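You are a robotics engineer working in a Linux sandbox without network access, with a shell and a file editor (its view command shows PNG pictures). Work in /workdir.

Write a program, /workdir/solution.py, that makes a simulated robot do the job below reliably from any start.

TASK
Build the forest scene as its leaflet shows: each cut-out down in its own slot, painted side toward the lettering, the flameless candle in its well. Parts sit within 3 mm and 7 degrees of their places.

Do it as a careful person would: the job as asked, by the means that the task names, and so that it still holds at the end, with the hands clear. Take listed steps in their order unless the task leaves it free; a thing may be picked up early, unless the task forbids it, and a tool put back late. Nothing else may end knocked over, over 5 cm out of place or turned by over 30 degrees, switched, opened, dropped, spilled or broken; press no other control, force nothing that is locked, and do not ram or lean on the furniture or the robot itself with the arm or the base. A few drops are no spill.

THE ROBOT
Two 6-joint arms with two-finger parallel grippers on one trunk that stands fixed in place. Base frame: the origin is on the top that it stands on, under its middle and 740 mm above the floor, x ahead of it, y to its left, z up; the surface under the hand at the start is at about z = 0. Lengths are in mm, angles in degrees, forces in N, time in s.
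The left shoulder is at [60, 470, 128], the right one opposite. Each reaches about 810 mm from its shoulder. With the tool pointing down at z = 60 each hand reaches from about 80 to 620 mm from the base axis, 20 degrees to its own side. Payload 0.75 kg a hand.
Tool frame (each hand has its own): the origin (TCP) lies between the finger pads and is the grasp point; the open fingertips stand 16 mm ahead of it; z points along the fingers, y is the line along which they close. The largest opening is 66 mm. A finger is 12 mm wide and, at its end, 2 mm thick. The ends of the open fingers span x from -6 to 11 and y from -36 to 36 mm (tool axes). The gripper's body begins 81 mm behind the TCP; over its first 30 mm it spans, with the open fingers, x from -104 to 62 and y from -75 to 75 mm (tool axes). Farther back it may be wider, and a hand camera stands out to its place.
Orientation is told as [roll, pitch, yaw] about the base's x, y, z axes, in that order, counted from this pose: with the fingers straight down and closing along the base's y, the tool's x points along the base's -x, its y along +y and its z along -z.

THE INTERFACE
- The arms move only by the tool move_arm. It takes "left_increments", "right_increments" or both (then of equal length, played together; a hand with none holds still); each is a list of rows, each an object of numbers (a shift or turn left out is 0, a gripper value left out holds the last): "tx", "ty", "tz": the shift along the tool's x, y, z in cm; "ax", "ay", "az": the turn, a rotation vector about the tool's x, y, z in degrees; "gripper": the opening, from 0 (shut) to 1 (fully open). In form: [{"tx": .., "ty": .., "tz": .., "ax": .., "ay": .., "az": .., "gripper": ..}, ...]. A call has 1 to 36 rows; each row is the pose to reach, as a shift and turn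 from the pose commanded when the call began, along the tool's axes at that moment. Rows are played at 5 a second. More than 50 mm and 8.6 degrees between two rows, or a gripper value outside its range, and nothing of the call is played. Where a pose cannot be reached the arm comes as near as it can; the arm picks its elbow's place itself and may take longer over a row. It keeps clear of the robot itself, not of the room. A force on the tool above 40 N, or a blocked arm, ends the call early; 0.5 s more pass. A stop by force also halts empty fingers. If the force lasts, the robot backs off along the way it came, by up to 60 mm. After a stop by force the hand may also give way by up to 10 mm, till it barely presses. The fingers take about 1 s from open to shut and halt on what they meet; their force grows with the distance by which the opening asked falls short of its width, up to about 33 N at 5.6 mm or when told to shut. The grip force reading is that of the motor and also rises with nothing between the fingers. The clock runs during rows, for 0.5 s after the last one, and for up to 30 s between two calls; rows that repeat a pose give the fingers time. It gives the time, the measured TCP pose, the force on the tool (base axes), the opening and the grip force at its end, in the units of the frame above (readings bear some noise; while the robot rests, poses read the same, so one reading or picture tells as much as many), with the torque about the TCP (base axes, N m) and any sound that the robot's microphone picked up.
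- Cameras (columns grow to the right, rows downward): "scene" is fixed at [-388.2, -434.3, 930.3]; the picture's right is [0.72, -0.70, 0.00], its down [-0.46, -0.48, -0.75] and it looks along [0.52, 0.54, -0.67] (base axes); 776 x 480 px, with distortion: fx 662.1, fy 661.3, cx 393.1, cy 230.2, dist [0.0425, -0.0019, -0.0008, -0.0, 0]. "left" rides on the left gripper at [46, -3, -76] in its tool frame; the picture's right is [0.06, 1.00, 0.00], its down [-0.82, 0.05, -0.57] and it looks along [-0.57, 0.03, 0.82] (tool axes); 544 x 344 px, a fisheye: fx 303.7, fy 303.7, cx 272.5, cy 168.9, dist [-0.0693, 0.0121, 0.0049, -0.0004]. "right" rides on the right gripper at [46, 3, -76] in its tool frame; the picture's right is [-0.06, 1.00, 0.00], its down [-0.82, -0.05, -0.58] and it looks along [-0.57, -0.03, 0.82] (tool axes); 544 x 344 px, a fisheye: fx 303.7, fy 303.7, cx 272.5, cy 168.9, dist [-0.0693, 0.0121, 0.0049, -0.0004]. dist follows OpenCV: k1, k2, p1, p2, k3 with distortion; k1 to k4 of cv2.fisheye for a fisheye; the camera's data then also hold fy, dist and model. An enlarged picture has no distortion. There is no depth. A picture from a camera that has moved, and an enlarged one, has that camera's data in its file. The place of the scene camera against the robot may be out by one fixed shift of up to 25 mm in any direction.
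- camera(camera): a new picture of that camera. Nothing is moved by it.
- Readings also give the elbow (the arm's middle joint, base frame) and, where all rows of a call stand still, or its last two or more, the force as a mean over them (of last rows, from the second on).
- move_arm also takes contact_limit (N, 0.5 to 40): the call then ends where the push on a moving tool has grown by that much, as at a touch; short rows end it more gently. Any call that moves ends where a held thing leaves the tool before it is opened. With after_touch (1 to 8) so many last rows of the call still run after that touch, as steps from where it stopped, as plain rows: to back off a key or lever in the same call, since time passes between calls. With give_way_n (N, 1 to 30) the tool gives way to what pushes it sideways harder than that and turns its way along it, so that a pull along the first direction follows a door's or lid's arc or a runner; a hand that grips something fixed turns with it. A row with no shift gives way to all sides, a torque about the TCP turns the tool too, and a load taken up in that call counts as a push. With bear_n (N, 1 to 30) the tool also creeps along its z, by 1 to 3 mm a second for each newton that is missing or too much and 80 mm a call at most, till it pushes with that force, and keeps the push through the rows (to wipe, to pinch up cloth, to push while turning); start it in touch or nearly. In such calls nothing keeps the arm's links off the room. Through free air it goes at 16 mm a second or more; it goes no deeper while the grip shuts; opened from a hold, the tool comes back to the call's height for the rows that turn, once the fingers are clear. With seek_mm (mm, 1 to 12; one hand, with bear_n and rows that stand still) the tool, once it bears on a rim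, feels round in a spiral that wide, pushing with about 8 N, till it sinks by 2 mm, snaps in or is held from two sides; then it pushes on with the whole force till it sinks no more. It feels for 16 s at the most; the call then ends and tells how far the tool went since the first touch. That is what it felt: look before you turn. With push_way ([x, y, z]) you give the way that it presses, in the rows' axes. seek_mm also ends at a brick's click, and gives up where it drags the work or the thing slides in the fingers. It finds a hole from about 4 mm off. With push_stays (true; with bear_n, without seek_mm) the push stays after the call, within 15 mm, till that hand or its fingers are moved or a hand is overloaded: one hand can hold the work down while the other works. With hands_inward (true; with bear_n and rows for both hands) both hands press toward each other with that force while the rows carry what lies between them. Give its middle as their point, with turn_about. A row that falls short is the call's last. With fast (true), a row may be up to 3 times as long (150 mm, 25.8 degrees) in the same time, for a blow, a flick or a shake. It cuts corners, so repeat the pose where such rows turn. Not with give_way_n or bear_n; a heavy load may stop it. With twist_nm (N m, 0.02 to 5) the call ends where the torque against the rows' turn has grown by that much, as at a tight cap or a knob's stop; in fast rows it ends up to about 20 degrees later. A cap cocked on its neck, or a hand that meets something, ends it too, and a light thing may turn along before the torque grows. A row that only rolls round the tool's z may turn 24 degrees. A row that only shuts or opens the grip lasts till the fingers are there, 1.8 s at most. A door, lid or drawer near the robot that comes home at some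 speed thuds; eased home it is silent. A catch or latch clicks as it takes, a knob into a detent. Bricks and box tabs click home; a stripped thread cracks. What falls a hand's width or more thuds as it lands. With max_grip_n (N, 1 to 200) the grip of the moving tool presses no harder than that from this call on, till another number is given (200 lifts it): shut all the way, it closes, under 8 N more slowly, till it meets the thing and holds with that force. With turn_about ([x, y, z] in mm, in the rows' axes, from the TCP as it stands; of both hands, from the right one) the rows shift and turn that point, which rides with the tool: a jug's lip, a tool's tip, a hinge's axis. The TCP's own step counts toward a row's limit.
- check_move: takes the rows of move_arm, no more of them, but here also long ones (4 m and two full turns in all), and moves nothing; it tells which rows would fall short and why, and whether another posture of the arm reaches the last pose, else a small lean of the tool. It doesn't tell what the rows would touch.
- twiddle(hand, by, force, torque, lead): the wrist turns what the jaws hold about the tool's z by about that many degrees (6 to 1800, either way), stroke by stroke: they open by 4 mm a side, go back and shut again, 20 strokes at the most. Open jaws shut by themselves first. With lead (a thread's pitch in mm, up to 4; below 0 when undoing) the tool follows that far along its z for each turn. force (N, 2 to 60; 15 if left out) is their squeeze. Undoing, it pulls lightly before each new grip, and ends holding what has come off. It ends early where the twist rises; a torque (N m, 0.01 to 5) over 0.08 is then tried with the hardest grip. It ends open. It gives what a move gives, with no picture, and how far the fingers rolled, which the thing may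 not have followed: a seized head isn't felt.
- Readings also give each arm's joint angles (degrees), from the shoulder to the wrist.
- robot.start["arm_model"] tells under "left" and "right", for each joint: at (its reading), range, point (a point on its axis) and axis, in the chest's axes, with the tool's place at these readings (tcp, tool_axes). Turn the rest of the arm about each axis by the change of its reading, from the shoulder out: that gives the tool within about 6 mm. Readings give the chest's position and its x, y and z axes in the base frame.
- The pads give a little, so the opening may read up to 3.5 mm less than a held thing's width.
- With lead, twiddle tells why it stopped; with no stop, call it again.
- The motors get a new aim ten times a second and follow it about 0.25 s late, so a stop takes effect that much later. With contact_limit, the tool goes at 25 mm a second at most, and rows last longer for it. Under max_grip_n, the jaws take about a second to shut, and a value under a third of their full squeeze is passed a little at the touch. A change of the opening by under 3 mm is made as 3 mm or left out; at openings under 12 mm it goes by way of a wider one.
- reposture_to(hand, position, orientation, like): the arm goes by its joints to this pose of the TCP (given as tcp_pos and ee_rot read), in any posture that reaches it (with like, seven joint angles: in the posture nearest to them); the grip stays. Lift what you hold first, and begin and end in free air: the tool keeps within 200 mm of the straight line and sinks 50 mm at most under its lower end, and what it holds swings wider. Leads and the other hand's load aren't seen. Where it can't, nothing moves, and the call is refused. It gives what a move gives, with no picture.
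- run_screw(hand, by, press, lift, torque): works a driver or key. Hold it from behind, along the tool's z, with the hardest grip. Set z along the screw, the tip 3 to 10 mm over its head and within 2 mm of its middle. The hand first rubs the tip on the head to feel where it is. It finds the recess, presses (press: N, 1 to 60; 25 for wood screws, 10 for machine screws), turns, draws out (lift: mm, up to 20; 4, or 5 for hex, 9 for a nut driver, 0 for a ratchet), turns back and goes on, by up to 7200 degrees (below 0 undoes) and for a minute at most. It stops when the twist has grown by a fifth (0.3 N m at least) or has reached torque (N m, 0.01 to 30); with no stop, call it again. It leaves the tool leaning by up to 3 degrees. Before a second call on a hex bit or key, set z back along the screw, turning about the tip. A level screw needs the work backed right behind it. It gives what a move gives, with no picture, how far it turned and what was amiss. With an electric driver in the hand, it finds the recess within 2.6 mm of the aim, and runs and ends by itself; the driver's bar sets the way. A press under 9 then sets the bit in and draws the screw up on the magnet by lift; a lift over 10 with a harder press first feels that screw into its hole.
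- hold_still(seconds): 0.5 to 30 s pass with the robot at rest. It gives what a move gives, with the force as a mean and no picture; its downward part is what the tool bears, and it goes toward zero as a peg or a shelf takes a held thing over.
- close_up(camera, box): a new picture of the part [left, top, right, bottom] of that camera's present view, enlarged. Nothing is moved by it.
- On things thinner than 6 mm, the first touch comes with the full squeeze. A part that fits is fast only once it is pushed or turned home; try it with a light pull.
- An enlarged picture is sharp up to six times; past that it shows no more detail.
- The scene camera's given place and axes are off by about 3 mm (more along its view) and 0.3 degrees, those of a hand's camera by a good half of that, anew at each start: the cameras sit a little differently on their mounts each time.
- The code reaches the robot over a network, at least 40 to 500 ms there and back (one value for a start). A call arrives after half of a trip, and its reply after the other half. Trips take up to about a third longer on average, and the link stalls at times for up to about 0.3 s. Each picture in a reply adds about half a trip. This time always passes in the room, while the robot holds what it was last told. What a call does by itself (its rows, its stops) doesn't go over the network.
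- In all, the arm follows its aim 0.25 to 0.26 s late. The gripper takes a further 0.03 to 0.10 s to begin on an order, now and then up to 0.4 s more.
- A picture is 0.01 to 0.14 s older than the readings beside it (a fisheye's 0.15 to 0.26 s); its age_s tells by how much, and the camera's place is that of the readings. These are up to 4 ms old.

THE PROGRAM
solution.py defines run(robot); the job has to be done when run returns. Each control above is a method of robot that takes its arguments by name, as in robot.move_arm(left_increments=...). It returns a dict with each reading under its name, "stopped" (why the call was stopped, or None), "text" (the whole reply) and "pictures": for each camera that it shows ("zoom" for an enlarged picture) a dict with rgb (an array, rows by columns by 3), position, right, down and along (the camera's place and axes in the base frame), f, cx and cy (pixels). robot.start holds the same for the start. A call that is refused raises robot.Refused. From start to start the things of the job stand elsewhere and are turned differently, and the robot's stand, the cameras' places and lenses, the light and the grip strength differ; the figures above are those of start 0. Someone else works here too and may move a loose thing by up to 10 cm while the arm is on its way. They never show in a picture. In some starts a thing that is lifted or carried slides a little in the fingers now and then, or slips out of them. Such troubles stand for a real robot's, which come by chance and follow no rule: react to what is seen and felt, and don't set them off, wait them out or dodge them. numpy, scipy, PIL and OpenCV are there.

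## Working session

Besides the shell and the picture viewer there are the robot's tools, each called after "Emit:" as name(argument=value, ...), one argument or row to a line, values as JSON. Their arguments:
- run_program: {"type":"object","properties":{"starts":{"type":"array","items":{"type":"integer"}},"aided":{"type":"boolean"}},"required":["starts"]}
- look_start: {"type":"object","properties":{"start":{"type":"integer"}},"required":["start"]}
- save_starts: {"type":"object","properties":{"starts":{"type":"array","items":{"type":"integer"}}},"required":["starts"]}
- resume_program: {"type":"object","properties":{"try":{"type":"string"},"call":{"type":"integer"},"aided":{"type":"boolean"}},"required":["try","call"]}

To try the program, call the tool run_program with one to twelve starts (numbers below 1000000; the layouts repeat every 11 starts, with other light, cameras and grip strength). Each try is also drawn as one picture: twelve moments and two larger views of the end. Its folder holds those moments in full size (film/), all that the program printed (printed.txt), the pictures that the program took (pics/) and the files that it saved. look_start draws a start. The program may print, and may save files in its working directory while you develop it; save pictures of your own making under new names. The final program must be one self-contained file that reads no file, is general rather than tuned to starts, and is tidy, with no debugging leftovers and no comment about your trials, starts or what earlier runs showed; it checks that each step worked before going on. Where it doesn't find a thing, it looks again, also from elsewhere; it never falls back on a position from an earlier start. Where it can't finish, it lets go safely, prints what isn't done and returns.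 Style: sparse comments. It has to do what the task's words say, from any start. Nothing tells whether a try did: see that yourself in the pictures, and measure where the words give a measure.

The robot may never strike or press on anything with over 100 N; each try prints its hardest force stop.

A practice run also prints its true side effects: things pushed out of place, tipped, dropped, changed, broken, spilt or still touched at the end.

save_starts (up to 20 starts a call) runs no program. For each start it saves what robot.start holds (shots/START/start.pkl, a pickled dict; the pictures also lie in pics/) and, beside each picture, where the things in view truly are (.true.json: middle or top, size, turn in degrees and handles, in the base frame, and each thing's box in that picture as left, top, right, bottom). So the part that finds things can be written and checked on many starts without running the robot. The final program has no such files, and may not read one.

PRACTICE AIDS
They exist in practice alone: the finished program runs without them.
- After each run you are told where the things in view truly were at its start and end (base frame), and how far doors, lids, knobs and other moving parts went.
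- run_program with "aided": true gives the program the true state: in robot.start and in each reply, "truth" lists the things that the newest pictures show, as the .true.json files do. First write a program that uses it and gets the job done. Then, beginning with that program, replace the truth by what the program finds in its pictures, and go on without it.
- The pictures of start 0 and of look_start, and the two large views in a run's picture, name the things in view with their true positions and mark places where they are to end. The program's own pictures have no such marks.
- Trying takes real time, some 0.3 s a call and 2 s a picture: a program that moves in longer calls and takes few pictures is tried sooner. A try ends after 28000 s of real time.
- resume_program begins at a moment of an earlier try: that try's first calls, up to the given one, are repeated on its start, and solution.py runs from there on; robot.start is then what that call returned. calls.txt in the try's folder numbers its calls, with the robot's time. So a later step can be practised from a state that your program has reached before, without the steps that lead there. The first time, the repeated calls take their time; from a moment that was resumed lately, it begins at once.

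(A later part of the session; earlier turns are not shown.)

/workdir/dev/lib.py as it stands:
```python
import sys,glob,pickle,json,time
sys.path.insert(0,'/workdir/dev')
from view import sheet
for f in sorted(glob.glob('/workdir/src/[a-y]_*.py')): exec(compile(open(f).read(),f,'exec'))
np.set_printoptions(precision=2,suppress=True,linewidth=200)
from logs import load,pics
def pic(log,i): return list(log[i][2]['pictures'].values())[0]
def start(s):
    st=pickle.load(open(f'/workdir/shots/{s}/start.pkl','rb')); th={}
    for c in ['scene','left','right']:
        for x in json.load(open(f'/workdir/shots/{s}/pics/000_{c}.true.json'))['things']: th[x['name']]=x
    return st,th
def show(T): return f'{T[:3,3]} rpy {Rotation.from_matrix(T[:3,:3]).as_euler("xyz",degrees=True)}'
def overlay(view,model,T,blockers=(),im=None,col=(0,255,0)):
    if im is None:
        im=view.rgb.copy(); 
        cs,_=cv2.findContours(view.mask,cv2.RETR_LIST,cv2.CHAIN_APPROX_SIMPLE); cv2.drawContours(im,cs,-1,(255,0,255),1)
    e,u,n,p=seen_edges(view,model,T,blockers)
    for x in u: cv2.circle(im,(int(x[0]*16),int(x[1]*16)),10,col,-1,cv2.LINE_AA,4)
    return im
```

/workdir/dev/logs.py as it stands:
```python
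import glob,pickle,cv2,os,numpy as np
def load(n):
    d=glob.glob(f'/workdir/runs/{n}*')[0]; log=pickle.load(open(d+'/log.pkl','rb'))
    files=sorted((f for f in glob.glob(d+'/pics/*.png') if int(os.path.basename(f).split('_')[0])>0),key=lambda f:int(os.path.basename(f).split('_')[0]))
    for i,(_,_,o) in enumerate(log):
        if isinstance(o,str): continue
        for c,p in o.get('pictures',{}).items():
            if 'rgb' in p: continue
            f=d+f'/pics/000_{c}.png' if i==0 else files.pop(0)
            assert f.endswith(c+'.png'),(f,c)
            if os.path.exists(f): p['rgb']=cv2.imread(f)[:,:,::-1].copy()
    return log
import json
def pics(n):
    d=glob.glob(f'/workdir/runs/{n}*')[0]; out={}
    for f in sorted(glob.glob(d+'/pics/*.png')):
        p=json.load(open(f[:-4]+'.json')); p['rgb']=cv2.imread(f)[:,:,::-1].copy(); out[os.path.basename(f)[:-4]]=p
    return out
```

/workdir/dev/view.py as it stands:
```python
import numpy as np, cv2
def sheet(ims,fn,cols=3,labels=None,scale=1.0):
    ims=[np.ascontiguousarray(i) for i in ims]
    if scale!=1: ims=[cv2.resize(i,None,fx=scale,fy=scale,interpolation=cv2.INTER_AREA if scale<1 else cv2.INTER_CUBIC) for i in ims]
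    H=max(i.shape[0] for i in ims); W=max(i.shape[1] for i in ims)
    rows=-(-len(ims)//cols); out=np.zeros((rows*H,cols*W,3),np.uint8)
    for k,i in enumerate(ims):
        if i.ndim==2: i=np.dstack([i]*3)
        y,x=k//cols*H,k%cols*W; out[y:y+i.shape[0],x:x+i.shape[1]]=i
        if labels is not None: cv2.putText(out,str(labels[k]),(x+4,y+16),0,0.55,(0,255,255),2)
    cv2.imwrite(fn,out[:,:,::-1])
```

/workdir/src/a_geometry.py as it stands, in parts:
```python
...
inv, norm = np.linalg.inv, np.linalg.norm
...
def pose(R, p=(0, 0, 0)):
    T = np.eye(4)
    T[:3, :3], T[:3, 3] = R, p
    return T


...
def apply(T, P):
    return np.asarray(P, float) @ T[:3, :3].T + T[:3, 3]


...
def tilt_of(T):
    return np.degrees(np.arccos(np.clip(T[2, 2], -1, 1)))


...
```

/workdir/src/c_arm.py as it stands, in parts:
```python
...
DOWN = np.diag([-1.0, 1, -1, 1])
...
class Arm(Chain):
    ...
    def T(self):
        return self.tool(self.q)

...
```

Emit:
run_program(
  starts=[0,7,9,10,6,3],
  aided=true,
)

```text
start 0: the program ran to its end; ended at 595 s after 312 calls; force stops 0; side effects: none; picture: runs/019_start0/film.png
truly, at the start (base frame, mm): slotted scene base middle [186.0, 163.0, 15.0], turned -34.0 degrees; mountain cut-out middle [375.0, 350.0, 77.0], turned -90.0 degrees; forest cut-out middle [375.0, -50.0, 58.0], turned -90.0 degrees; fir cut-out middle [290.0, -20.0, 59.0], turned -90.0 degrees; cabin cut-out middle [290.0, 365.0, 45.0], turned -90.0 degrees; moose cut-out middle [205.0, -73.0, 41.0], turned -90.0 degrees; bear cut-out middle [205.0, 322.0, 30.0], turned -90.0 degrees; flameless candle middle [399.0, 178.0, 23.0], turned -154.0 degrees; forest scene leaflet middle [548.0, 133.0, 133.0], turned -92.0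 degrees; frayed buff middle [255.0, -330.0, 9.0], turned -70.0 degrees; brushroll leaflet middle [544.0, -350.0, 133.0], turned -90.0 degrees
truly, at the end (base frame, mm): slotted scene base middle [186.0, 163.0, 15.0], turned -34.0 degrees; mountain cut-out middle [217.0, 208.0, 89.0], turned -34.0 degrees; forest cut-out middle [170.0, 195.0, 70.0], turned -34.0 degrees; fir cut-out middle [125.0, 183.0, 71.0], turned -34.0 degrees; cabin cut-out middle [219.0, 119.0, 57.0], turned -34.0 degrees; moose cut-out middle [129.0, 136.0, 53.0], turned -34.0 degrees; bear cut-out middle [192.0, 94.0, 42.0], turned -34.0 degrees; flameless candle middle [244.0, 145.0, 41.0], turned -69.0 degrees; brass thumb nut middle [250.0, -490.0, 124.0], turned -66.0 degrees; clamping flange middle [250.0, -490.0, 109.0], turned -90.0 degrees; tan bristle ring middle [250.0, -490.0, 94.0], turned -90.0 degrees; buff middle [250.0, -490.0, 76.0], turned -90.0 degrees; black bristle ring middle [250.0, -490.0, 58.0], turned -90.0 degrees; frayed buff middle [255.0, -330.0, 9.0], turned -70.0 degrees; black bristle ring middle [250.0, -490.0, 40.0], turned -90.0 degrees; brushroll stand middle [250.0, -490.0, 65.0], turned -90.0 degrees
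Trouble: the mountain does not go home
The forest scene is built.

start 7: the program ran to its end; ended at 543 s after 336 calls; force stops 0; side effects: scene wood is still touched; picture: runs/019_start7/film.png
truly, at the start (base frame, mm): slotted scene base middle [204.0, 203.0, 15.0], turned -53.0 degrees; mountain cut-out middle [375.0, 400.0, 77.0], turned -90.0 degrees; forest cut-out middle [375.0, 0.0, 58.0], turned -90.0 degrees; fir cut-out middle [290.0, 30.0, 59.0], turned -90.0 degrees; cabin cut-out middle [290.0, 415.0, 45.0], turned -90.0 degrees; moose cut-out middle [205.0, -22.0, 41.0], turned -90.0 degrees; bear cut-out middle [205.0, 372.0, 30.0], turned -90.0 degrees; flameless candle middle [369.0, 129.0, 23.0], turned 76.0 degrees; brass thumb nut middle [250.0, -441.0, 124.0], turned -64.0 degrees; clamping flange middle [250.0, -440.0, 109.0], turned -90.0 degrees; tan bristle ring middle [250.0, -440.0, 94.0], turned -90.0 degrees; buff middle [250.0, -440.0, 76.0], turned -90.0 degrees; black bristle ring middle [250.0, -440.0, 58.0], turned -90.0 degrees; black bristle ring middle [250.0, -440.0, 40.0], turned -90.0 degrees; brushroll stand middle [250.0, -441.0, 65.0], turned -90.0 degrees; brushroll leaflet middle [544.0, -300.0, 133.0], turned -90.0 degrees
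truly, at the end (base frame, mm): slotted scene base middle [204.0, 203.0, 15.0], turned -53.0 degrees; mountain cut-out middle [247.0, 235.0, 89.0], turned -53.0 degrees; forest cut-out middle [296.0, 175.0, 239.0], turned -180.0 degrees; fir cut-out middle [290.0, 30.0, 59.0], turned -90.0 degrees; cabin cut-out middle [290.0, 415.0, 45.0], turned -90.0 degrees; moose cut-out middle [205.0, -22.0, 41.0], turned -90.0 degrees; bear cut-out middle [205.0, 372.0, 30.0], turned -90.0 degrees; flameless candle middle [253.0, 167.0, 41.0], turned -127.0 degrees; brass thumb nut middle [250.0, -441.0, 124.0], turned -64.0 degrees; clamping flange middle [250.0, -440.0, 109.0], turned -90.0 degrees; tan bristle ring middle [250.0, -440.0, 94.0], turned -90.0 degrees; buff middle [250.0, -440.0, 76.0], turned -90.0 degrees; forest scene leaflet middle [520.0, 253.0, 133.0], turned -93.0 degrees; black bristle ring middle [250.0, -440.0, 58.0], turned -90.0 degrees; black bristle ring middle [250.0, -440.0, 40.0], turned -90.0 degrees; frayed buff middle [255.0, -280.0, 9.0], turned -70.0 degrees
Trouble: the forest is not seen in the fingers
Trouble: the forest is not seen in the fingers
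Trouble: the forest is not seen in the fingers
Trouble: the forest is not seen in the fingers
Trouble: the forest is not seen in the fingers
Trouble: the forest is not seen in the fingers
Trouble: the forest is not seen in the fingers
Trouble: the forest is not seen in the fingers
Trouble: the forest is not seen in the fingers
Trouble: the forest is not seen in the fingers
Trouble: the forest is not seen in the fingers
Trouble: the forest is not seen in the fingers
Trouble: the forest is not seen in the fingers
Trouble: the forest is not seen in the fingers
Trouble: the forest is not seen in the fingers
Trouble: the forest is not seen in the fingers
Trouble: the forest is not seen in the fingers
Trouble: the forest is not seen in the fingers
Trouble: the forest is not seen in the fingers
Trouble: the forest is not seen in the fingers
Trouble: the forest is not seen in the fingers
Trouble: the forest is not seen in the fingers
Trouble: the forest is not seen in the fingers
Trouble: the forest is not seen in the fingers
Trouble: the forest is not seen in the fingers
Trouble: the forest is not seen in the fingers
Trouble: the forest is not seen in the fingers
Trouble: the forest is not seen in the fingers
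Trouble: the forest is not seen in the fingers
Trouble: the forest is not seen in the fingers
Trouble: the forest is not seen in the fingers
Trouble: the forest is not seen in the fingers
Trouble: the forest is not seen in the fingers
Trouble: the forest is not seen in the fingers
Trouble: the forest is not seen in the fingers
Trouble: the forest is not seen in the fingers
Trouble: the forest is not seen in the fingers
Trouble: the forest is not seen in the fingers
Trouble: the forest is not seen in the fingers
Trouble: the forest is not seen in the fingers
Not done: forest, fir, cabin, moose, bear

start 9: the simulator could not run this start; take another

start 10: the simulator could not run this start; take another

start 6: the program ran to its end; ended at 608 s after 274 calls; force stops 0; side effects: none; picture: runs/019_start6/film.png
truly, at the start (base frame, mm): slotted scene base middle [136.0, 209.0, 15.0], turned -50.0 degrees; mountain cut-out middle [375.0, 400.0, 77.0], turned -90.0 degrees; forest cut-out middle [375.0, 0.0, 58.0], turned -90.0 degrees; fir cut-out middle [290.0, 30.0, 59.0], turned -90.0 degrees; cabin cut-out middle [290.0, 415.0, 45.0], turned -90.0 degrees; moose cut-out middle [205.0, -22.0, 41.0], turned -90.0 degrees; bear cut-out middle [205.0, 372.0, 30.0], turned -90.0 degrees; flameless candle middle [139.0, -16.0, 23.0], turned 10.0 degrees; forest scene leaflet middle [536.0, 268.0, 133.0], turned -97.0 degrees; frayed buff middle [255.0, -280.0, 9.0], turned -70.0 degrees; brushroll leaflet middle [544.0, -300.0, 133.0], turned -90.0 degrees
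truly, at the end (base frame, mm): slotted scene base middle [136.0, 209.0, 15.0], turned -50.0 degrees; mountain cut-out middle [178.0, 243.0, 89.0], turned -50.0 degrees; forest cut-out middle [130.0, 245.0, 70.0], turned -50.0 degrees; fir cut-out middle [82.0, 245.0, 71.0], turned -50.0 degrees; cabin cut-out middle [155.0, 157.0, 57.0], turned -50.0 degrees; moose cut-out middle [74.0, 199.0, 53.0], turned -50.0 degrees; bear cut-out middle [122.0, 141.0, 42.0], turned -50.0 degrees; flameless candle middle [186.0, 175.0, 41.0], turned -141.0 degrees; brass thumb nut middle [250.0, -439.0, 124.0], turned -136.0 degrees; clamping flange middle [251.0, -439.0, 109.0], turned -91.0 degrees; tan bristle ring middle [251.0, -439.0, 94.0], turned -91.0 degrees; buff middle [250.0, -439.0, 76.0], turned -91.0 degrees; black bristle ring middle [250.0, -439.0, 58.0], turned -90.0 degrees; black bristle ring middle [250.0, -439.0, 40.0], turned -90.0 degrees; frayed buff middle [255.0, -280.0, 9.0], turned -70.0 degrees; brushroll stand middle [250.0, -439.0, 65.0], turned -91.0 degrees
Trouble: the candle is not where it was
The forest scene is built.

start 3: the program ran to its end; ended at 663 s after 258 calls; force stops 0; side effects: none; picture: runs/019_start3/film.png
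truly, at the start (base frame, mm): slotted scene base middle [130.0, 184.0, 15.0], turned 105.0 degrees; mountain cut-out middle [375.0, 400.0, 77.0], turned -90.0 degrees; forest cut-out middle [375.0, 0.0, 58.0], turned -90.0 degrees; fir cut-out middle [290.0, 30.0, 59.0], turned -90.0 degrees; cabin cut-out middle [290.0, 415.0, 45.0], turned -90.0 degrees; moose cut-out middle [205.0, -22.0, 41.0], turned -90.0 degrees; bear cut-out middle [205.0, 372.0, 30.0], turned -90.0 degrees; flameless candle middle [329.0, 216.0, 23.0], turned 168.0 degrees; brass thumb nut middle [250.0, -440.0, 124.0], turned -62.0 degrees; clamping flange middle [250.0, -440.0, 109.0], turned -90.0 degrees; tan bristle ring middle [250.0, -440.0, 94.0], turned -90.0 degrees; buff middle [250.0, -440.0, 76.0], turned -90.0 degrees; black bristle ring middle [250.0, -440.0, 58.0], turned -90.0 degrees; black bristle ring middle [250.0, -440.0, 40.0], turned -90.0 degrees; brushroll stand middle [250.0, -440.0, 65.0], turned -90.0 degrees; brushroll leaflet middle [544.0, -300.0, 133.0], turned -90.0 degrees
truly, at the end (base frame, mm): slotted scene base middle [130.0, 184.0, 15.0], turned 105.0 degrees; mountain cut-out middle [77.0, 169.0, 89.0], turned 105.0 degrees; forest cut-out middle [120.0, 149.0, 70.0], turned 105.0 degrees; fir cut-out middle [163.0, 128.0, 71.0], turned 105.0 degrees; cabin cut-out middle [133.0, 238.0, 57.0], turned 105.0 degrees; moose cut-out middle [190.0, 167.0, 53.0], turned 105.0 degrees; bear cut-out middle [170.0, 239.0, 42.0], turned 105.0 degrees; flameless candle middle [97.0, 234.0, 41.0], turned -175.0 degrees; brass thumb nut middle [250.0, -440.0, 124.0], turned -62.0 degrees; clamping flange middle [250.0, -440.0, 109.0], turned -90.0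 degrees; tan bristle ring middle [250.0, -440.0, 94.0], turned -90.0 degrees; buff middle [250.0, -440.0, 76.0], turned -90.0 degrees; forest scene leaflet middle [509.0, 283.0, 133.0], turned -87.0 degrees; black bristle ring middle [250.0, -440.0, 58.0], turned -90.0 degrees; black bristle ring middle [250.0, -440.0, 40.0], turned -90.0 degrees; frayed buff middle [255.0, -280.0, 9.0], turned -70.0 degrees
The forest scene is built.
```

```bash
cd /workdir && ls runs | tail; free -m; grep -v "fit\[" runs/019_start0/debug.txt | cut -c1-200 | head -60; tail -1 runs/019_start0/debug.txt
```

```text
018_start2
018_start7
018_start8
018_start9
019_start0
019_start10
019_start3
019_start6
019_start7
019_start9
               total        used        free      shared  buff/cache   available
Mem:            3984         279        3792          13          73        3705
Swap:              0           0           0
[8] board rack 0.86 F [-10, 20, -9] 
[8] offset [ -0.00  -0.06  -0.07   1.38  -0.74  -0.00] ['[284.27 -53.33  16.00] [  0.00   0.00 -93.44]'] F [-10, 20, -9] 
[11] board base 0.89 F [6, -11, 7] 
[11] offset [ -0.00  -0.12   0.08   1.39  -0.90   0.05] ['[181.63 161.87  30.00] [  0.00   0.00 -37.05]', '[284.49 -53.71  16.00] [  0.00   0.00 -93.38]'] F [6, -11, 7] 
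[14] board base 0.9 F [-1, 8, -5] 
[14] offset [ -0.00  -0.14   0.13   1.33  -0.94   2.03] ['[184.89 160.77  30.00] [  0.00   0.00 -35.06]', '[287.12 -52.87  16.00] [  0.00   0.00 -91.39]'] F [-1, 8, -5] 
[17] board rack 0.89 F [8, -5, 5] 
[17] offset [ -0.00  -0.25   0.32   1.32  -1.06   2.05] ['[184.89 161.06  30.00] [  0.00   0.00 -35.04]', '[290.40 346.75  16.00] [  0.00   0.00 -91.40]', '[287.22 -52.80  16.00] [  0.00   0.00 -91.36
[17] ==== mountain grasp [  3.50   0.00  92.00] [  0.00   0.00   0.00] cpu 0.3 F [8, -5, 5] 
[32] gauge seen 0.95 1.0 [ -0.19  -0.00   0.34  -0.00   0.05   0.00] F [-7, 10, -7] T 72 10 foot 167 tilt 0 base [186.0, 163.0] -34.0
[35] board base 0.88 F [6, -13, 7] 
[38] hold 0.92 [  0.00  -0.28  -0.00   0.24  -0.00   0.43] F [-2, 2, 1] 
[38] at 18 [  1.23   1.41  18.98  -0.46  -0.02   0.41] F [-2, 2, 1] T 3 2 foot 9 tilt 5 base [186.0, 163.0] -34.0
[42] hold 0.81 [  0.00  -0.24  -0.00   0.24  -0.00   0.45] F [0, -1, 7] 
[42] seen [  0.09  -0.47   2.17  -0.49   0.30   0.17] F [0, -1, 7] T 2 0 foot -7 tilt 5 base [186.0, 163.0] -34.0
[43] push [  1.54  -0.96   2.11  -0.20  -0.12  -0.23] F [5, -8, 18] 
[44] push [ -0.66  -1.18   2.19  -0.21  -0.22  -0.13] F [-9, 12, 2] 
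[45] push [  0.15  -1.38   3.38  -0.24  -0.10  -0.20] F [6, -8, 6] 
[47] hold 0.83 [  0.00  -0.22  -0.00   0.28   0.00   0.55] F [6, -8, 6] 
[48] push [  2.62  -2.42   9.99  -0.30  -0.78  -0.01] F [2, -2, 29] 
[48] TROUBLE the mountain does not go home F [2, -2, 29] 
[55] gauge seen 0.94 1.0 [ -2.12  -0.02  -8.95   0.01   1.16  -0.01] F [-9, 13, -12] T 76 10 foot 160 tilt 1 base [186.0, 163.0] -34.0
[58] board base 0.85 F [5, -10, 4] 
[61] hold 0.87 [ -0.01   0.61   0.00  -0.23   0.00  -0.52] F [1, 0, 5] 
[61] at 18 [  1.44   1.16  20.28  -1.28   0.10  -0.22] F [1, 0, 5] T 4 3 foot 22 tilt 5 base [186.0, 163.0] -34.0
[69] hold 0.89 [ -0.01   0.62   0.00  -0.22   0.00  -0.51] F [7, -12, 0] 
[69] seen [ -0.19  -0.68   2.02  -0.36  -0.02  -0.22] F [7, -12, 0] T 2 -0 foot 4 tilt 4 base [186.0, 163.0] -34.0
[72] hold 0.91 [ -0.01   0.61   0.00  -0.23   0.00  -0.52] F [-1, 0, -10] 
[72] seen [ -0.65  -0.16   1.98  -0.44   0.09   0.08] F [-1, 0, -10] T 2 0 foot 4 tilt 5 base [186.0, 163.0] -34.0
[73] push [ -0.35   0.29   1.06   0.06   0.09   0.17] F [2, 0, 6] 
[74] push [ -2.58  -0.42   0.70   0.27   0.27  -0.16] F [-9, 12, -2] 
[75] push [ -1.68  -0.67   2.20  -0.21   0.30   0.05] F [6, -11, 4] 
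[77] hold 0.85 [ -0.01   0.60   0.00  -0.23   0.00  -0.54] F [6, -11, 4] 
[78] push [ -4.58  -2.27   4.80  -0.32   0.42  -0.18] F [-6, 3, 22] 
[78] home seen [ -4.96  -2.05   4.84  -0.31   0.42  -0.20] F [-6, 3, 22] T -4 -1 foot -12 tilt 5 base [186.0, 163.0] -34.0
[83] board base 0.85 F [-2, 15, -7] 
[84] review seen mountain 0.86 [  0.23  -0.09   0.23   2.17  -0.23  -0.03] F [-2, 15, -7] T -0 -2 foot -12 tilt 2 base [186.0, 163.0] -34.0
[87] ==== candle grasp [  4.58   0.00  30.44] [  0.00   8.00   0.00] cpu 1.3 F [13, -11, 3] 
[98] board base 0.84 F [8, -12, 4] 
[101] hold 0.98 [  1.22   0.27   0.36  -0.03  -0.08   0.00] F [1, -2, 6] 
[101] at 18 [ -1.11  -2.30  23.77   1.55   0.24   0.14] F [1, -2, 6] T -1 -4 foot 22 tilt 2 base [186.0, 163.0] -34.0
[105] hold 0.98 [  1.26   0.25  -0.67  -0.01   0.07  -0.01] F [0, -2, 6] 
[105] seen [ -0.37  -0.26   1.36   0.37  -0.10   0.08] F [0, -2, 6] T 0 -0 foot 1 tilt 0 base [186.0, 163.0] -34.0
[106] push [ -0.16   0.09   0.19  -0.01   0.19  -0.05] F [1, -2, 6] 
[108] hold 0.99 [  0.58   0.27  -0.30   0.03   1.36  -0.01] F [1, -2, 6] 
[109] push [ -0.34  -0.22   1.65   0.19   0.08  -0.24] F [1, -5, 12] 
[109] home seen [  0.22  -0.34   2.65  -0.08   0.19  -0.24] F [1, -5, 12] T -0 0 foot -12 tilt 1 base [186.0, 163.0] -34.0
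[115] board base 0.85 F [-2, 14, -7] 
[116] review seen candle 0.65 [ -0.43  -0.49   1.05   0.09   0.07   0.00] F [-2, 14, -7] T -0 0 foot -12 tilt 0 base [186.0, 163.0] -34.0
[116] ==== forest grasp [-21.51   0.00  84.72] [  0.00 -27.00   0.00] cpu 0.2 F [-2, 14, -7] 
[128] gauge seen 0.93 1.0 [  0.23  -0.00  -1.80  -0.00  -0.24  -0.00] F [9, -14, 7] T 102 41 foot 149 tilt 27 base [186.0, 163.0] -34.0
[132] board base 0.84 F [6, -14, 9] 
[135] hold 0.97 [ -0.00  -0.20   0.00  -0.08   0.00  -0.37] F [-2, 1, 7] 
[135] at 18 [  0.47  -3.09  19.48   0.17   0.07  -0.40] F [-2, 1, 7] T 1 -5 foot 17 tilt 8 base [186.0, 163.0] -34.0
[143] hold 0.98 [ -0.00  -0.08  -0.00  -0.04   0.00  -0.26] F [2, -3, 6] 
[143] seen [ -0.88   1.11   2.40  -0.01  -0.07  -0.09] F [2, -3, 6] T 0 0 foot 0 tilt 8 base [186.0, 163.0] -34.0
[150] hold 0.97 [ -0.00  -0.10  -0.00  -0.06   0.00  -0.25] F [0, -3, -10] 
[150] seen [  0.05   1.32   5.06   1.15   0.01   0.21] F [0, -3, -10] T 2 0 foot 1 tilt 9 base [186.0, 163.0] -34.0
[151] push [  1.01  -0.13   0.58  -0.25  -0.06   0.15] F [-1, -1, 6] 
[152] push [ -1.66   0.44  -1.53  -0.24   0.31   0.15] F [-4, 10, -1] 
cpu 126.166197233
```

```bash
cd /workdir && grep -v "fit\[" runs/019_start7/debug.txt | cut -c1-200 | head -50; tail -1 runs/019_start7/debug.txt
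```

```text
[10] board rack 0.81 F [-7, 14, -7] 
[10] offset [ -0.00  -0.16  -0.10   2.11   0.12   0.01] ['[286.31  -3.32  16.00] [  0.00   0.00 -90.28]'] F [-7, 14, -7] 
[13] board base 0.85 F [5, -11, 8] 
[13] offset [  0.00  -0.11  -0.23   2.19   0.23  -0.04] ['[202.69 200.65  30.00] [  0.00   0.00 -53.24]', '[285.65  -3.50  16.00] [  0.00   0.00 -90.35]'] F [5, -11, 8] 
[16] board base 0.86 F [4, -8, 3] 
[16] offset [  0.00  -0.15  -0.16   2.18   0.25  -0.26] ['[202.15 201.16  30.00] [  0.00   0.00 -53.47]', '[285.24  -3.15  16.00] [  0.00   0.00 -90.57]'] F [4, -8, 3] 
[19] board rack 0.75 F [9, -6, 5] 
[19] offset [ -0.00  -0.16  -0.12   2.22   0.14  -0.25] ['[202.19 200.53  30.00] [  0.00   0.00 -53.46]', '[289.64 396.94  16.00] [  0.00   0.00 -90.51]', '[285.31  -3.80  16.00] [  0.00   0.00 -90.55
[19] ==== mountain grasp [  3.50   0.00  92.00] [  0.00   0.00   0.00] cpu 0.2 F [9, -6, 5] 
[30] gauge seen 0.94 1.0 [ -0.95  -0.00   1.31  -0.00  -0.01   0.00] F [-9, 11, -11] T 73 -6 foot 169 tilt 0 base [204.0, 203.0] -53.0
[33] board base 0.84 F [5, -11, 6] 
[36] hold 0.97 [  0.00  -0.03  -0.00   0.01  -0.00   0.03] F [-1, 0, 6] 
[36] at 18 [ -1.30   2.25  19.80  -0.86   0.20   0.19] F [-1, 0, 6] T -3 3 foot 14 tilt 5 base [204.0, 203.0] -53.0
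[41] hold 0.97 [  0.00   0.00  -0.00   0.02  -0.00   0.06] F [8, -12, 0] 
[41] seen [  0.13  -0.04   1.14  -0.16   0.32   0.11] F [8, -12, 0] T -2 0 foot -4 tilt 5 base [204.0, 203.0] -53.0
[42] push [ -1.36  -0.13  -0.56  -0.04   0.02   0.18] F [1, 0, 7] 
[43] push [  1.27  -0.24   0.65   0.05  -0.47   0.19] F [9, -13, 1] 
[44] push [  0.84   0.45   1.63   0.04  -0.25   0.12] F [-6, 10, -4] 
[46] hold 0.72 [  0.00  -0.08  -0.00   0.06  -0.00   0.08] F [-6, 10, -4] 
[47] push [  0.95  -0.37   5.00  -0.12  -0.76   0.06] F [-1, 0, 20] 
[47] home seen [  1.36  -0.30   5.70  -0.12  -0.76   0.07] F [-1, 0, 20] T 0 -0 foot -12 tilt 0 base [204.0, 203.0] -53.0
[52] board base 0.85 F [0, 9, -3] 
[53] review seen mountain 0.69 [  0.23  -0.03  -1.09  -0.39  -0.22  -0.34] F [0, 9, -3] T 0 -0 foot -12 tilt 0 base [204.0, 203.0] -53.0
[56] ==== candle grasp [  4.58   0.00  30.44] [  0.00   8.00   0.00] cpu 1.5 F [-9, 9, -4] 
[68] board base 0.8 F [8, -11, 4] 
[71] hold 0.99 [ -0.33   0.28  -1.03  -0.02   0.87   0.03] F [2, -1, 6] 
[71] at 18 [ -1.08   1.43  20.78   1.30   0.16   0.55] F [2, -1, 6] T -1 0 foot 19 tilt 1 base [204.0, 203.0] -53.0
[75] hold 1.0 [ -0.30   0.36  -1.52   0.00   0.85  -0.01] F [-1, -2, 6] 
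[75] seen [  0.39   0.12   1.11  -0.09   0.20  -0.43] F [-1, -2, 6] T 1 0 foot 0 tilt 1 base [204.0, 203.0] -53.0
[76] push [  0.70   0.69   1.21   0.03   0.02   0.08] F [1, 0, 6] 
[78] hold 1.0 [ -0.35   0.35  -1.56  -0.01   1.03  -0.01] F [1, 0, 6] 
[79] push [  0.67  -0.44   2.01   0.07   0.25   0.02] F [-1, -2, 10] 
[79] home seen [  0.44   0.67   3.01  -0.25   0.07   0.02] F [-1, -2, 10] T 0 -1 foot -12 tilt 1 base [204.0, 203.0] -53.0
[85] board base 0.85 F [1, -12, 2] 
[86] review seen candle 0.65 [  0.56  -1.07   1.72   0.31  -0.81  -0.00] F [1, -12, 2] T 0 -1 foot -12 tilt 0 base [204.0, 203.0] -53.0
[86] ==== forest grasp [-21.51   0.00  84.72] [  0.00 -27.00   0.00] cpu 0.2 F [1, -12, 2] 
[100] gauge seen 0.93 0.51 [-17.61   0.00  -1.86   0.00   7.05   0.00] F [10, -12, 5] T 112 38 foot 137 tilt 34 base [204.0, 203.0] -53.0
[100] TROUBLE the forest is not seen in the fingers F [10, -12, 5] 
[106] gauge seen 0.93 0.46 [-15.64  -0.00  -2.95  -0.00   6.11  -0.00] F [10, -16, 9] T 111 38 foot 136 tilt 34 base [204.0, 203.0] -53.0
[106] TROUBLE the forest is not seen in the fingers F [10, -16, 9] 
[112] gauge seen 0.93 0.47 [-16.64   0.00  -1.88   0.00   6.55   0.00] F [9, -13, 7] T 111 39 foot 137 tilt 34 base [204.0, 203.0] -53.0
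[112] TROUBLE the forest is not seen in the fingers F [9, -13, 7] 
[118] gauge seen 0.92 0.43 [ -4.10   0.00   4.04   0.00   4.23   0.00] F [10, -14, 9] T 112 38 foot 135 tilt 34 base [204.0, 203.0] -53.0
[118] TROUBLE the forest is not seen in the fingers F [10, -14, 9] 
[124] gauge seen 0.92 0.47 [-16.09  -0.00  -3.47  -0.00   6.32  -0.00] F [10, -16, 10] T 112 40 foot 136 tilt 34 base [204.0, 203.0] -53.0
[124] TROUBLE the forest is not seen in the fingers F [10, -16, 10] 
[130] gauge seen 0.94 0.47 [-17.15   0.00  -3.70   0.00   6.91   0.00] F [11, -14, 9] T 110 39 foot 135 tilt 34 base [204.0, 203.0] -53.0
[130] TROUBLE the forest is not seen in the fingers F [11, -14, 9] 
[136] gauge seen 0.92 0.45 [ -0.61  -0.00   4.24  -0.00   1.67  -0.00] F [1, 0, 6] T 113 39 foot 132 tilt 34 base [204.0, 203.0] -53.0
[136] TROUBLE the forest is not seen in the fingers F [1, 0, 6] 
cpu 140.224198997
```

```bash
cd /workdir && ls runs/019_start9 runs/019_start10; grep -n "fit\[\(99\|100\)\]" runs/019_start7/debug.txt | cut -c1-220; cat > /tmp/t2.py <<'E'
exec(open('/workdir/dev/lib.py').read())
log=load('019_start7')
ims=[pic(log,i)['rgb'] for i in (98,99,100)]
H=544
cv2.imwrite('/tmp/a.png',np.hstack([cv2.resize(i,(int(i.shape[1]*H/i.shape[0]),H)) for i in ims])[:,:,::-1])
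E
python3 /tmp/t2.py
```

```text
runs/019_start10:
debug.txt
pics
printed.txt
solution.py

runs/019_start9:
debug.txt
pics
printed.txt
solution.py
361:   fit[99] forest   share 0.93 len 1005 moved [  1.90  -2.21  -0.45  -0.74  -1.26   2.31] at [311.65 171.11 184.17] [  0.82  31.85 -177.25]
362:   fit[99] forest   share 0.64 len  968 moved [ -4.77  20.54   9.61   3.86   3.21  -1.09] at [343.31 148.38 215.35] [  3.33  33.37 178.85]
363:   fit[99] forest   share 0.66 len 1016 moved [ -0.53  -8.58  -3.00  -7.10   0.40   0.54] at [277.98 177.47 160.69] [ -6.70  30.56 -179.38]
364:   fit[99] forest   share 0.50 len  998 moved [ -2.33  11.40   1.49   4.19   1.73   2.50] at [293.91 157.50 179.08] [  5.83  31.73 -176.97]
365:   fit[99] forest   share 0.89 len 1014 moved [  0.04  -0.87  -0.35   0.19   0.06   0.10] at [311.76 171.98 183.85] [  1.07  31.91 -177.13]
366:   fit[100] forest   share 0.96 len  988 moved [ -0.27   2.70   0.89   0.79  -0.07   0.16] at [311.63 169.28 184.78] [  1.96  31.84 -176.95]
367:   fit[100] forest   share 0.67 len 1036 moved [ -8.08  23.23   6.98  -0.23   8.65   1.55] at [301.60 148.45 191.93] [  1.39  25.53 -175.57]
368:   fit[100] forest   share 0.41 len  995 moved [ -1.21   5.37   3.82   0.13  -0.97  -1.95] at [320.37 167.13 195.11] [ -0.73  48.95 -179.62]
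369:   fit[100] forest   share 0.43 len 1014 moved [ -4.71   1.56  -5.21  -1.80   1.25   0.75] at [332.19 171.57 204.77] [  0.37  48.15 -175.59]
370:   fit[100] forest   share 0.93 len  997 moved [ -0.05  -0.34  -0.13  -0.23   0.05  -0.33] at [311.73 169.62 184.68] [  1.53  31.90 -177.33]
371:   fit[100] model    share 0.35 len  116 moved [  2.85   0.00   4.74   0.00  13.31   0.00] at [288.41 170.65 263.47] [178.63 -18.22   2.29]
372:   fit[100] model    share 0.51 len  116 moved [ -6.58   0.00   2.54   0.00  -7.05  -0.00] at [278.83 170.37 264.86] [178.70   2.15   1.81]
373:   fit[100] model    share 0.40 len  116 moved [  3.30   0.00   5.24  -0.00  13.73   0.00] at [288.90 170.66 263.01] [178.63 -18.64   2.30]
374:   fit[100] model    share 0.35 len  116 moved [  2.37  -0.00 -16.46  -0.00  17.58   0.00] at [286.10 171.05 284.55] [178.59 -22.48   2.40]
375:   fit[100] model    share 0.40 len  116 moved [  3.08   0.00   5.29  -0.00  13.40   0.00] at [288.69 170.65 262.95] [178.63 -18.31   2.29]
376:   fit[100] model    share 0.50 len  116 moved [ -9.58  -0.00  -8.28  -0.00   0.33   0.00] at [274.90 170.48 275.37] [178.70  -5.23   1.98]
377:   fit[100] model    share 0.39 len  116 moved [  4.90   0.00   5.84  -0.00  -7.19  -0.00] at [290.54 170.70 262.55] [178.70   2.28   1.81]
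378:   fit[100] model    share 0.34 len  116 moved [  0.72   0.00   3.83  -0.00  10.86   0.00] at [286.21 170.60 264.19] [178.65 -15.77   2.23]
379:   fit[100] model    share 0.46 len  116 moved [  4.47   0.00   5.90   0.00  -3.49  -0.00] at [290.13 170.68 262.46] [178.70  -1.42   1.89]
380:   fit[100] model    share 0.41 len  116 moved [ -2.82  -0.00  -1.30  -0.00  18.98   0.00] at [282.24 170.58 269.01] [178.58 -23.89   2.44]
381:   fit[100] model    share 0.42 len  116 moved [  4.99   0.00   6.05   0.00  -7.21  -0.00] at [290.65 170.70 262.35] [178.70   2.30   1.81]
```

View /tmp/a.png

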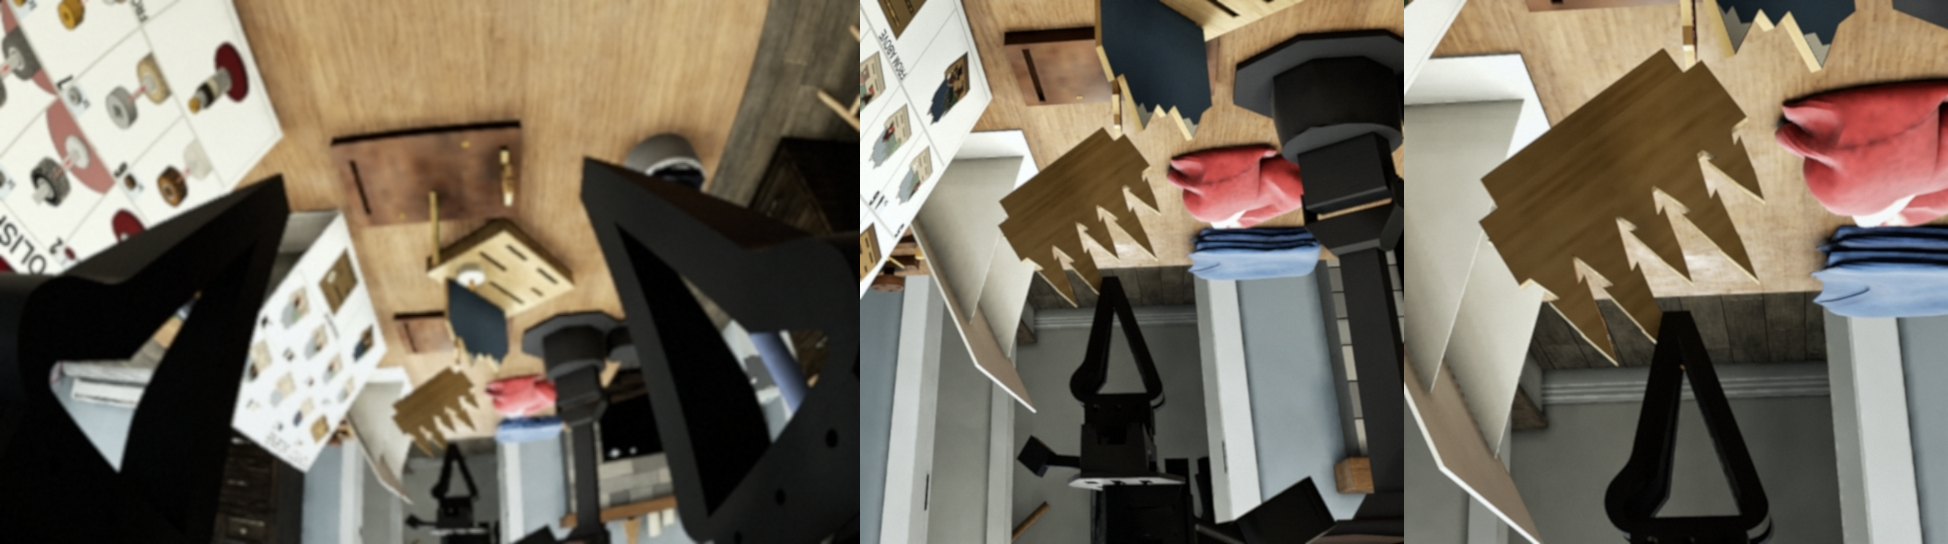

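```bash
cd /workdir && cat > dev/slides.py <<'E'
import sys; exec(open('/workdir/dev/lib.py').read())
import pickle,glob
def timeline(run,verbose=False):
    d=glob.glob(f'/workdir/runs/{run}*')[0]; log=pickle.load(open(d+'/log.pkl','rb'))
    last=None; out=[]
    for i,(n,k,o) in enumerate(log):
        if isinstance(o,str) or 'left_tcp_pos' not in o: continue
        w=o['left_width']; R=Rotation.from_euler('xyz',o['left_ee_rot'],degrees=True).as_matrix(); T=pose(R,o['left_tcp_pos'])@DOWN
        for x in o.get('truth',[]):
            if ('cut-out' in x['name'] and w<8) or ('candle' in x['name'] and 30<w<40):
                p=apply(inv(T),x['centre'])
                if norm(p)<75 and abs(p[1])<16: out.append((i,n,o['time_s'],x['name'].split()[0],p,x['tilt'],tilt_of(T@DOWN),o['left_grip_force'],T[:3,3]))
    return out
if __name__=='__main__':
    a,b=int(sys.argv[2]),int(sys.argv[3])
    for r in timeline(sys.argv[1]):
        if a<=r[0]<=b: print(r[0],r[1],r[2],r[3],r[4],'tilt',r[5],'tool tilt %.1f'%r[6],'grip',r[7],r[8])
E
python3 dev/slides.py 019_start7 86 102; python3 dev/slides.py 019_start0 17 60; tail -5 runs/019_start9/debug.txt runs/019_start10/debug.txt | cut -c1-200; cat runs/019_start9/printed.txt
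```

```text
95 move_arm 225.4 forest [-6.24  1.1  33.15] tilt 0 tool tilt 25.2 grip 26.3 [373.6  19.8  85.3]
96 move_arm 228.0 forest [10.86  0.32 48.04] tilt 8 tool tilt 25.1 grip 26.1 [374.5  19.5 117.1]
97 move_arm 236.1 forest [ 9.14  1.26 49.9 ] tilt 34 tool tilt 2.2 grip 25.6 [286.3 173.  290.6]
101 move_arm 240.1 forest [ 8.83  1.14 49.87] tilt 34 tool tilt 2.2 grip 26.4 [285.7 173.8 290.6]
102 reposture_to 241.3 forest [ 9.28  0.9  50.54] tilt 34 tool tilt 2.4 grip 25.9 [285.5 174.1 291.3]
27 move_arm 52.4 mountain [ 1.55 -1.21 19.87] tilt 0 tool tilt 1.7 grip 33.4 [376.3 347.8  96.8]
28 move_arm 54.5 mountain [ 1.41 -0.83 19.77] tilt 0 tool tilt 2.0 grip 32.5 [377.  348.9 127.7]
29 move_arm 61.7 mountain [ 1.31  1.12 18.98] tilt 0 tool tilt 2.0 grip 32.3 [280.6 176.5 288. ]
33 move_arm 70.0 mountain [ 4.9  -4.05 29.45] tilt 0 tool tilt 1.6 grip 32.7 [174.9 180.4 276.5]
36 move_arm 75.3 mountain [ 3.84 -3.74 29.  ] tilt 5 tool tilt 4.9 grip 32.7 [227.1 206.9 144.6]
39 move_arm 77.6 mountain [ 4.13 -4.05 29.05] tilt 5 tool tilt 5.2 grip 32.7 [225.6 205.8 129.6]
40 move_arm 78.6 mountain [ 4.14 -4.19 29.15] tilt 5 tool tilt 5.2 grip 32.6 [225.7 205.9 128.7]
43 move_arm 80.9 mountain [ 5.2  -3.79 28.77] tilt 6 tool tilt 4.9 grip 32.5 [226.  204.9 123.3]
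44 move_arm 82.7 mountain [ 4.38 -3.59 28.7 ] tilt 6 tool tilt 4.8 grip 33.1 [229.2 202.3 123.3]
45 move_arm 84.7 mountain [ 5.09 -3.85 29.03] tilt 1 tool tilt 1.2 grip 32.6 [223.  206.4 119.1]
48 move_arm 86.9 mountain [ 4.77 -3.1  28.18] tilt 1 tool tilt 1.5 grip 32.5 [221.  206.2 117.3]
49 move_arm 89.9 mountain [ 4.59 -3.98 28.34] tilt 0 tool tilt 1.7 grip 32.8 [221.3 207.  278.5]
50 reposture_to 90.8 mountain [ 5.22 -3.52 27.99] tilt 0 tool tilt 1.7 grip 32.9 [220.7 208.  279.1]
51 move_arm 98.6 mountain [ 2.25  2.36 27.67] tilt 1 tool tilt 1.8 grip 32.3 [282.5 174.6 290.7]
52 move_arm 99.3 mountain [ 2.25  2.36 27.67] tilt 1 tool tilt 1.8 grip 33.1 [282.5 174.6 290.7]
56 move_arm 107.5 mountain [ 4.67 -4.41 28.41] tilt 1 tool tilt 1.6 grip 32.9 [173.9 179.8 287.5]
59 move_arm 112.9 mountain [ 4.76 -3.84 28.68] tilt 5 tool tilt 4.0 grip 32.6 [228.6 206.8 156.3]
Trouble: the mountain does not go hometail: option used in invalid context -- 5
```

```bash
cd /workdir && for s in 9 10; do grep -v "fit\[" runs/019_start$s/debug.txt | cut -c1-200 | tail -n 12; ls runs/019_start$s/pics | tail -n 2; ls -la --time-style=full-iso runs/019_start$s; done; ls -la --time-style=full-iso runs/019_start{0,3,6,7}/debug.txt runs/019_start{0,3,6,7}/solution.py
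```

```text
[198] gauge seen 0.9 1.0 [  0.36  -0.00  -0.94  -0.00  -0.49   0.00] F [10, -15, 9] T 118 -122 foot 180 tilt 1 base [145.0, 150.0] 81.0
[202] board base 0.9 F [4, -18, 9] 
[205] hold 0.86 [  0.00   0.26  -0.00   0.01  -0.00  -0.04] F [1, -3, 7] 
[205] at 18 [ -0.76   0.10  22.70  -0.24   0.18   0.05] F [1, -3, 7] T -9 1 foot 20 tilt 13 base [145.0, 150.0] 81.0
[209] hold 0.83 [  0.00   0.29  -0.00   0.02  -0.00  -0.07] F [0, 3, 3] 
[209] seen [  1.12  -0.28   1.31   0.31  -0.21   0.29] F [0, 3, 3] T -8 1 foot -1 tilt 14 base [145.0, 150.0] 81.0
[210] push [ -0.97   0.28   1.13   0.15   0.30  -0.09] F [1, -2, 6] 
[211] push [  0.27  -0.28   1.82  -0.19   0.04  -0.08] F [-2, 19, -2] 
[212] push [ -0.78   0.59   0.14   0.03   0.18  -0.03] F [2, -19, 0] 
[214] hold 0.77 [ -0.00   0.27  -0.00  -0.02  -0.00  -0.01] F [2, -19, 0] 
[215] push [ -2.86   0.57   1.60  -0.15   0.26   0.00] F [-1, -5, 8] 
[215] home seen [ -2.42   0.58   2.14  -0.15   0.26   0.04] F [-1, -5, 8] T -1 1 foot -12 tilt 2 base [145.0, 150.0] 81.0
256_left.json
256_left.png
total 200
drwxr-xr-x  4 agent agent  4096 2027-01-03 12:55:48.567963504 +0000 .
drwxr-xr-x 38 agent agent  4096 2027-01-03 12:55:47.583963457 +0000 ..
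drwxr-xr-x  2 agent agent 12288 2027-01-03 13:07:18.595996492 +0000 .link
-rw-r--r--  1 agent agent 94671 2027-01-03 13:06:48.367995047 +0000 debug.txt
drwxr-xr-x  2 agent agent 12288 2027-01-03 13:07:18.471996486 +0000 pics
-rw-r--r--  1 agent agent    39 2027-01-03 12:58:34.196883860 +0000 printed.txt
-rw-r--r--  1 agent agent 63018 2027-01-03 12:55:47.589705246 +0000 solution.py
[218] push [ -2.55   0.40   2.86   0.20   0.48   0.07] F [5, -14, 2] 
[219] push [ -1.52   0.38   0.71   0.13   0.47   0.10] F [-4, 7, -6] 
[221] hold 0.9 [ -0.00   0.28   0.00   0.19  -0.00   0.10] F [-4, 7, -6] 
[222] push [ -0.47   0.04   2.05   0.14   0.30  -0.07] F [-2, 4, 19] 
[222] home seen [ -0.80   0.06   2.10   0.15   0.30  -0.04] F [-2, 4, 19] T -1 -0 foot -12 tilt 0 base [160.0, 173.0] 117.0
[227] board base 0.92 F [2, -2, 8] 
[228] review seen cabin 0.75 [ -0.77  -0.02  -0.09   0.04   0.02   0.01] F [2, -2, 8] T -1 -0 foot -12 tilt 0 base [160.0, 173.0] 117.0
[228] ==== moose grasp [  4.79   0.00  55.45] [  0.00  -9.00 180.00] cpu 0.4 F [2, -2, 8] 
[240] gauge seen 0.87 1.0 [ -1.01  -0.00  -2.29  -0.00   0.42  -0.00] F [11, -15, 12] T -30 -47 foot 200 tilt 9 base [160.0, 173.0] 117.0
[243] board base 0.88 F [6, -13, 9] 
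[246] hold 0.91 [ -0.01   0.22   0.00   0.22  -0.00  -0.09] F [1, -1, 7] 
[246] at 18 [ -4.92   0.51  21.23   0.32  -0.23  -0.14] F [1, -1, 7] T 2 0 foot 22 tilt 10 base [160.0, 173.0] 117.0
283_zoom.json
283_zoom.png
total 200
drwxr-xr-x  4 agent agent  4096 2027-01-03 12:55:23.143962289 +0000 .
drwxr-xr-x 38 agent agent  4096 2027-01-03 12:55:47.583963457 +0000 ..
drwxr-xr-x  2 agent agent 16384 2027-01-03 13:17:19.106598063 +0000 .link
-rw-r--r--  1 agent agent 91408 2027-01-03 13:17:19.096025199 +0000 debug.txt
drwxr-xr-x  2 agent agent 12288 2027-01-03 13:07:35.967997322 +0000 pics
-rw-r--r--  1 agent agent    80 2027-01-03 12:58:34.331971429 +0000 printed.txt
-rw-r--r--  1 agent agent 63018 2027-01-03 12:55:21.225506360 +0000 solution.py
-rw-r--r-- 1 agent agent 113489 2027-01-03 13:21:31.180037250 +0000 runs/019_start0/debug.txt
-rw-r--r-- 1 agent agent  63018 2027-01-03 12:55:21.217505338 +0000 runs/019_start0/solution.py
-rw-r--r-- 1 agent agent 105015 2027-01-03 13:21:58.072038536 +0000 runs/019_start3/debug.txt
-rw-r--r-- 1 agent agent  63018 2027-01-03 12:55:21.442290963 +0000 runs/019_start3/solution.py
-rw-r--r-- 1 agent agent 114130 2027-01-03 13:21:17.244036584 +0000 runs/019_start6/debug.txt
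-rw-r--r-- 1 agent agent  63018 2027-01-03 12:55:44.104679233 +0000 runs/019_start6/solution.py
-rw-r--r-- 1 agent agent 174391 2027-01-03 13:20:29.992034325 +0000 runs/019_start7/debug.txt
-rw-r--r-- 1 agent agent  63018 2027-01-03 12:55:21.226898452 +0000 runs/019_start7/solution.py
```

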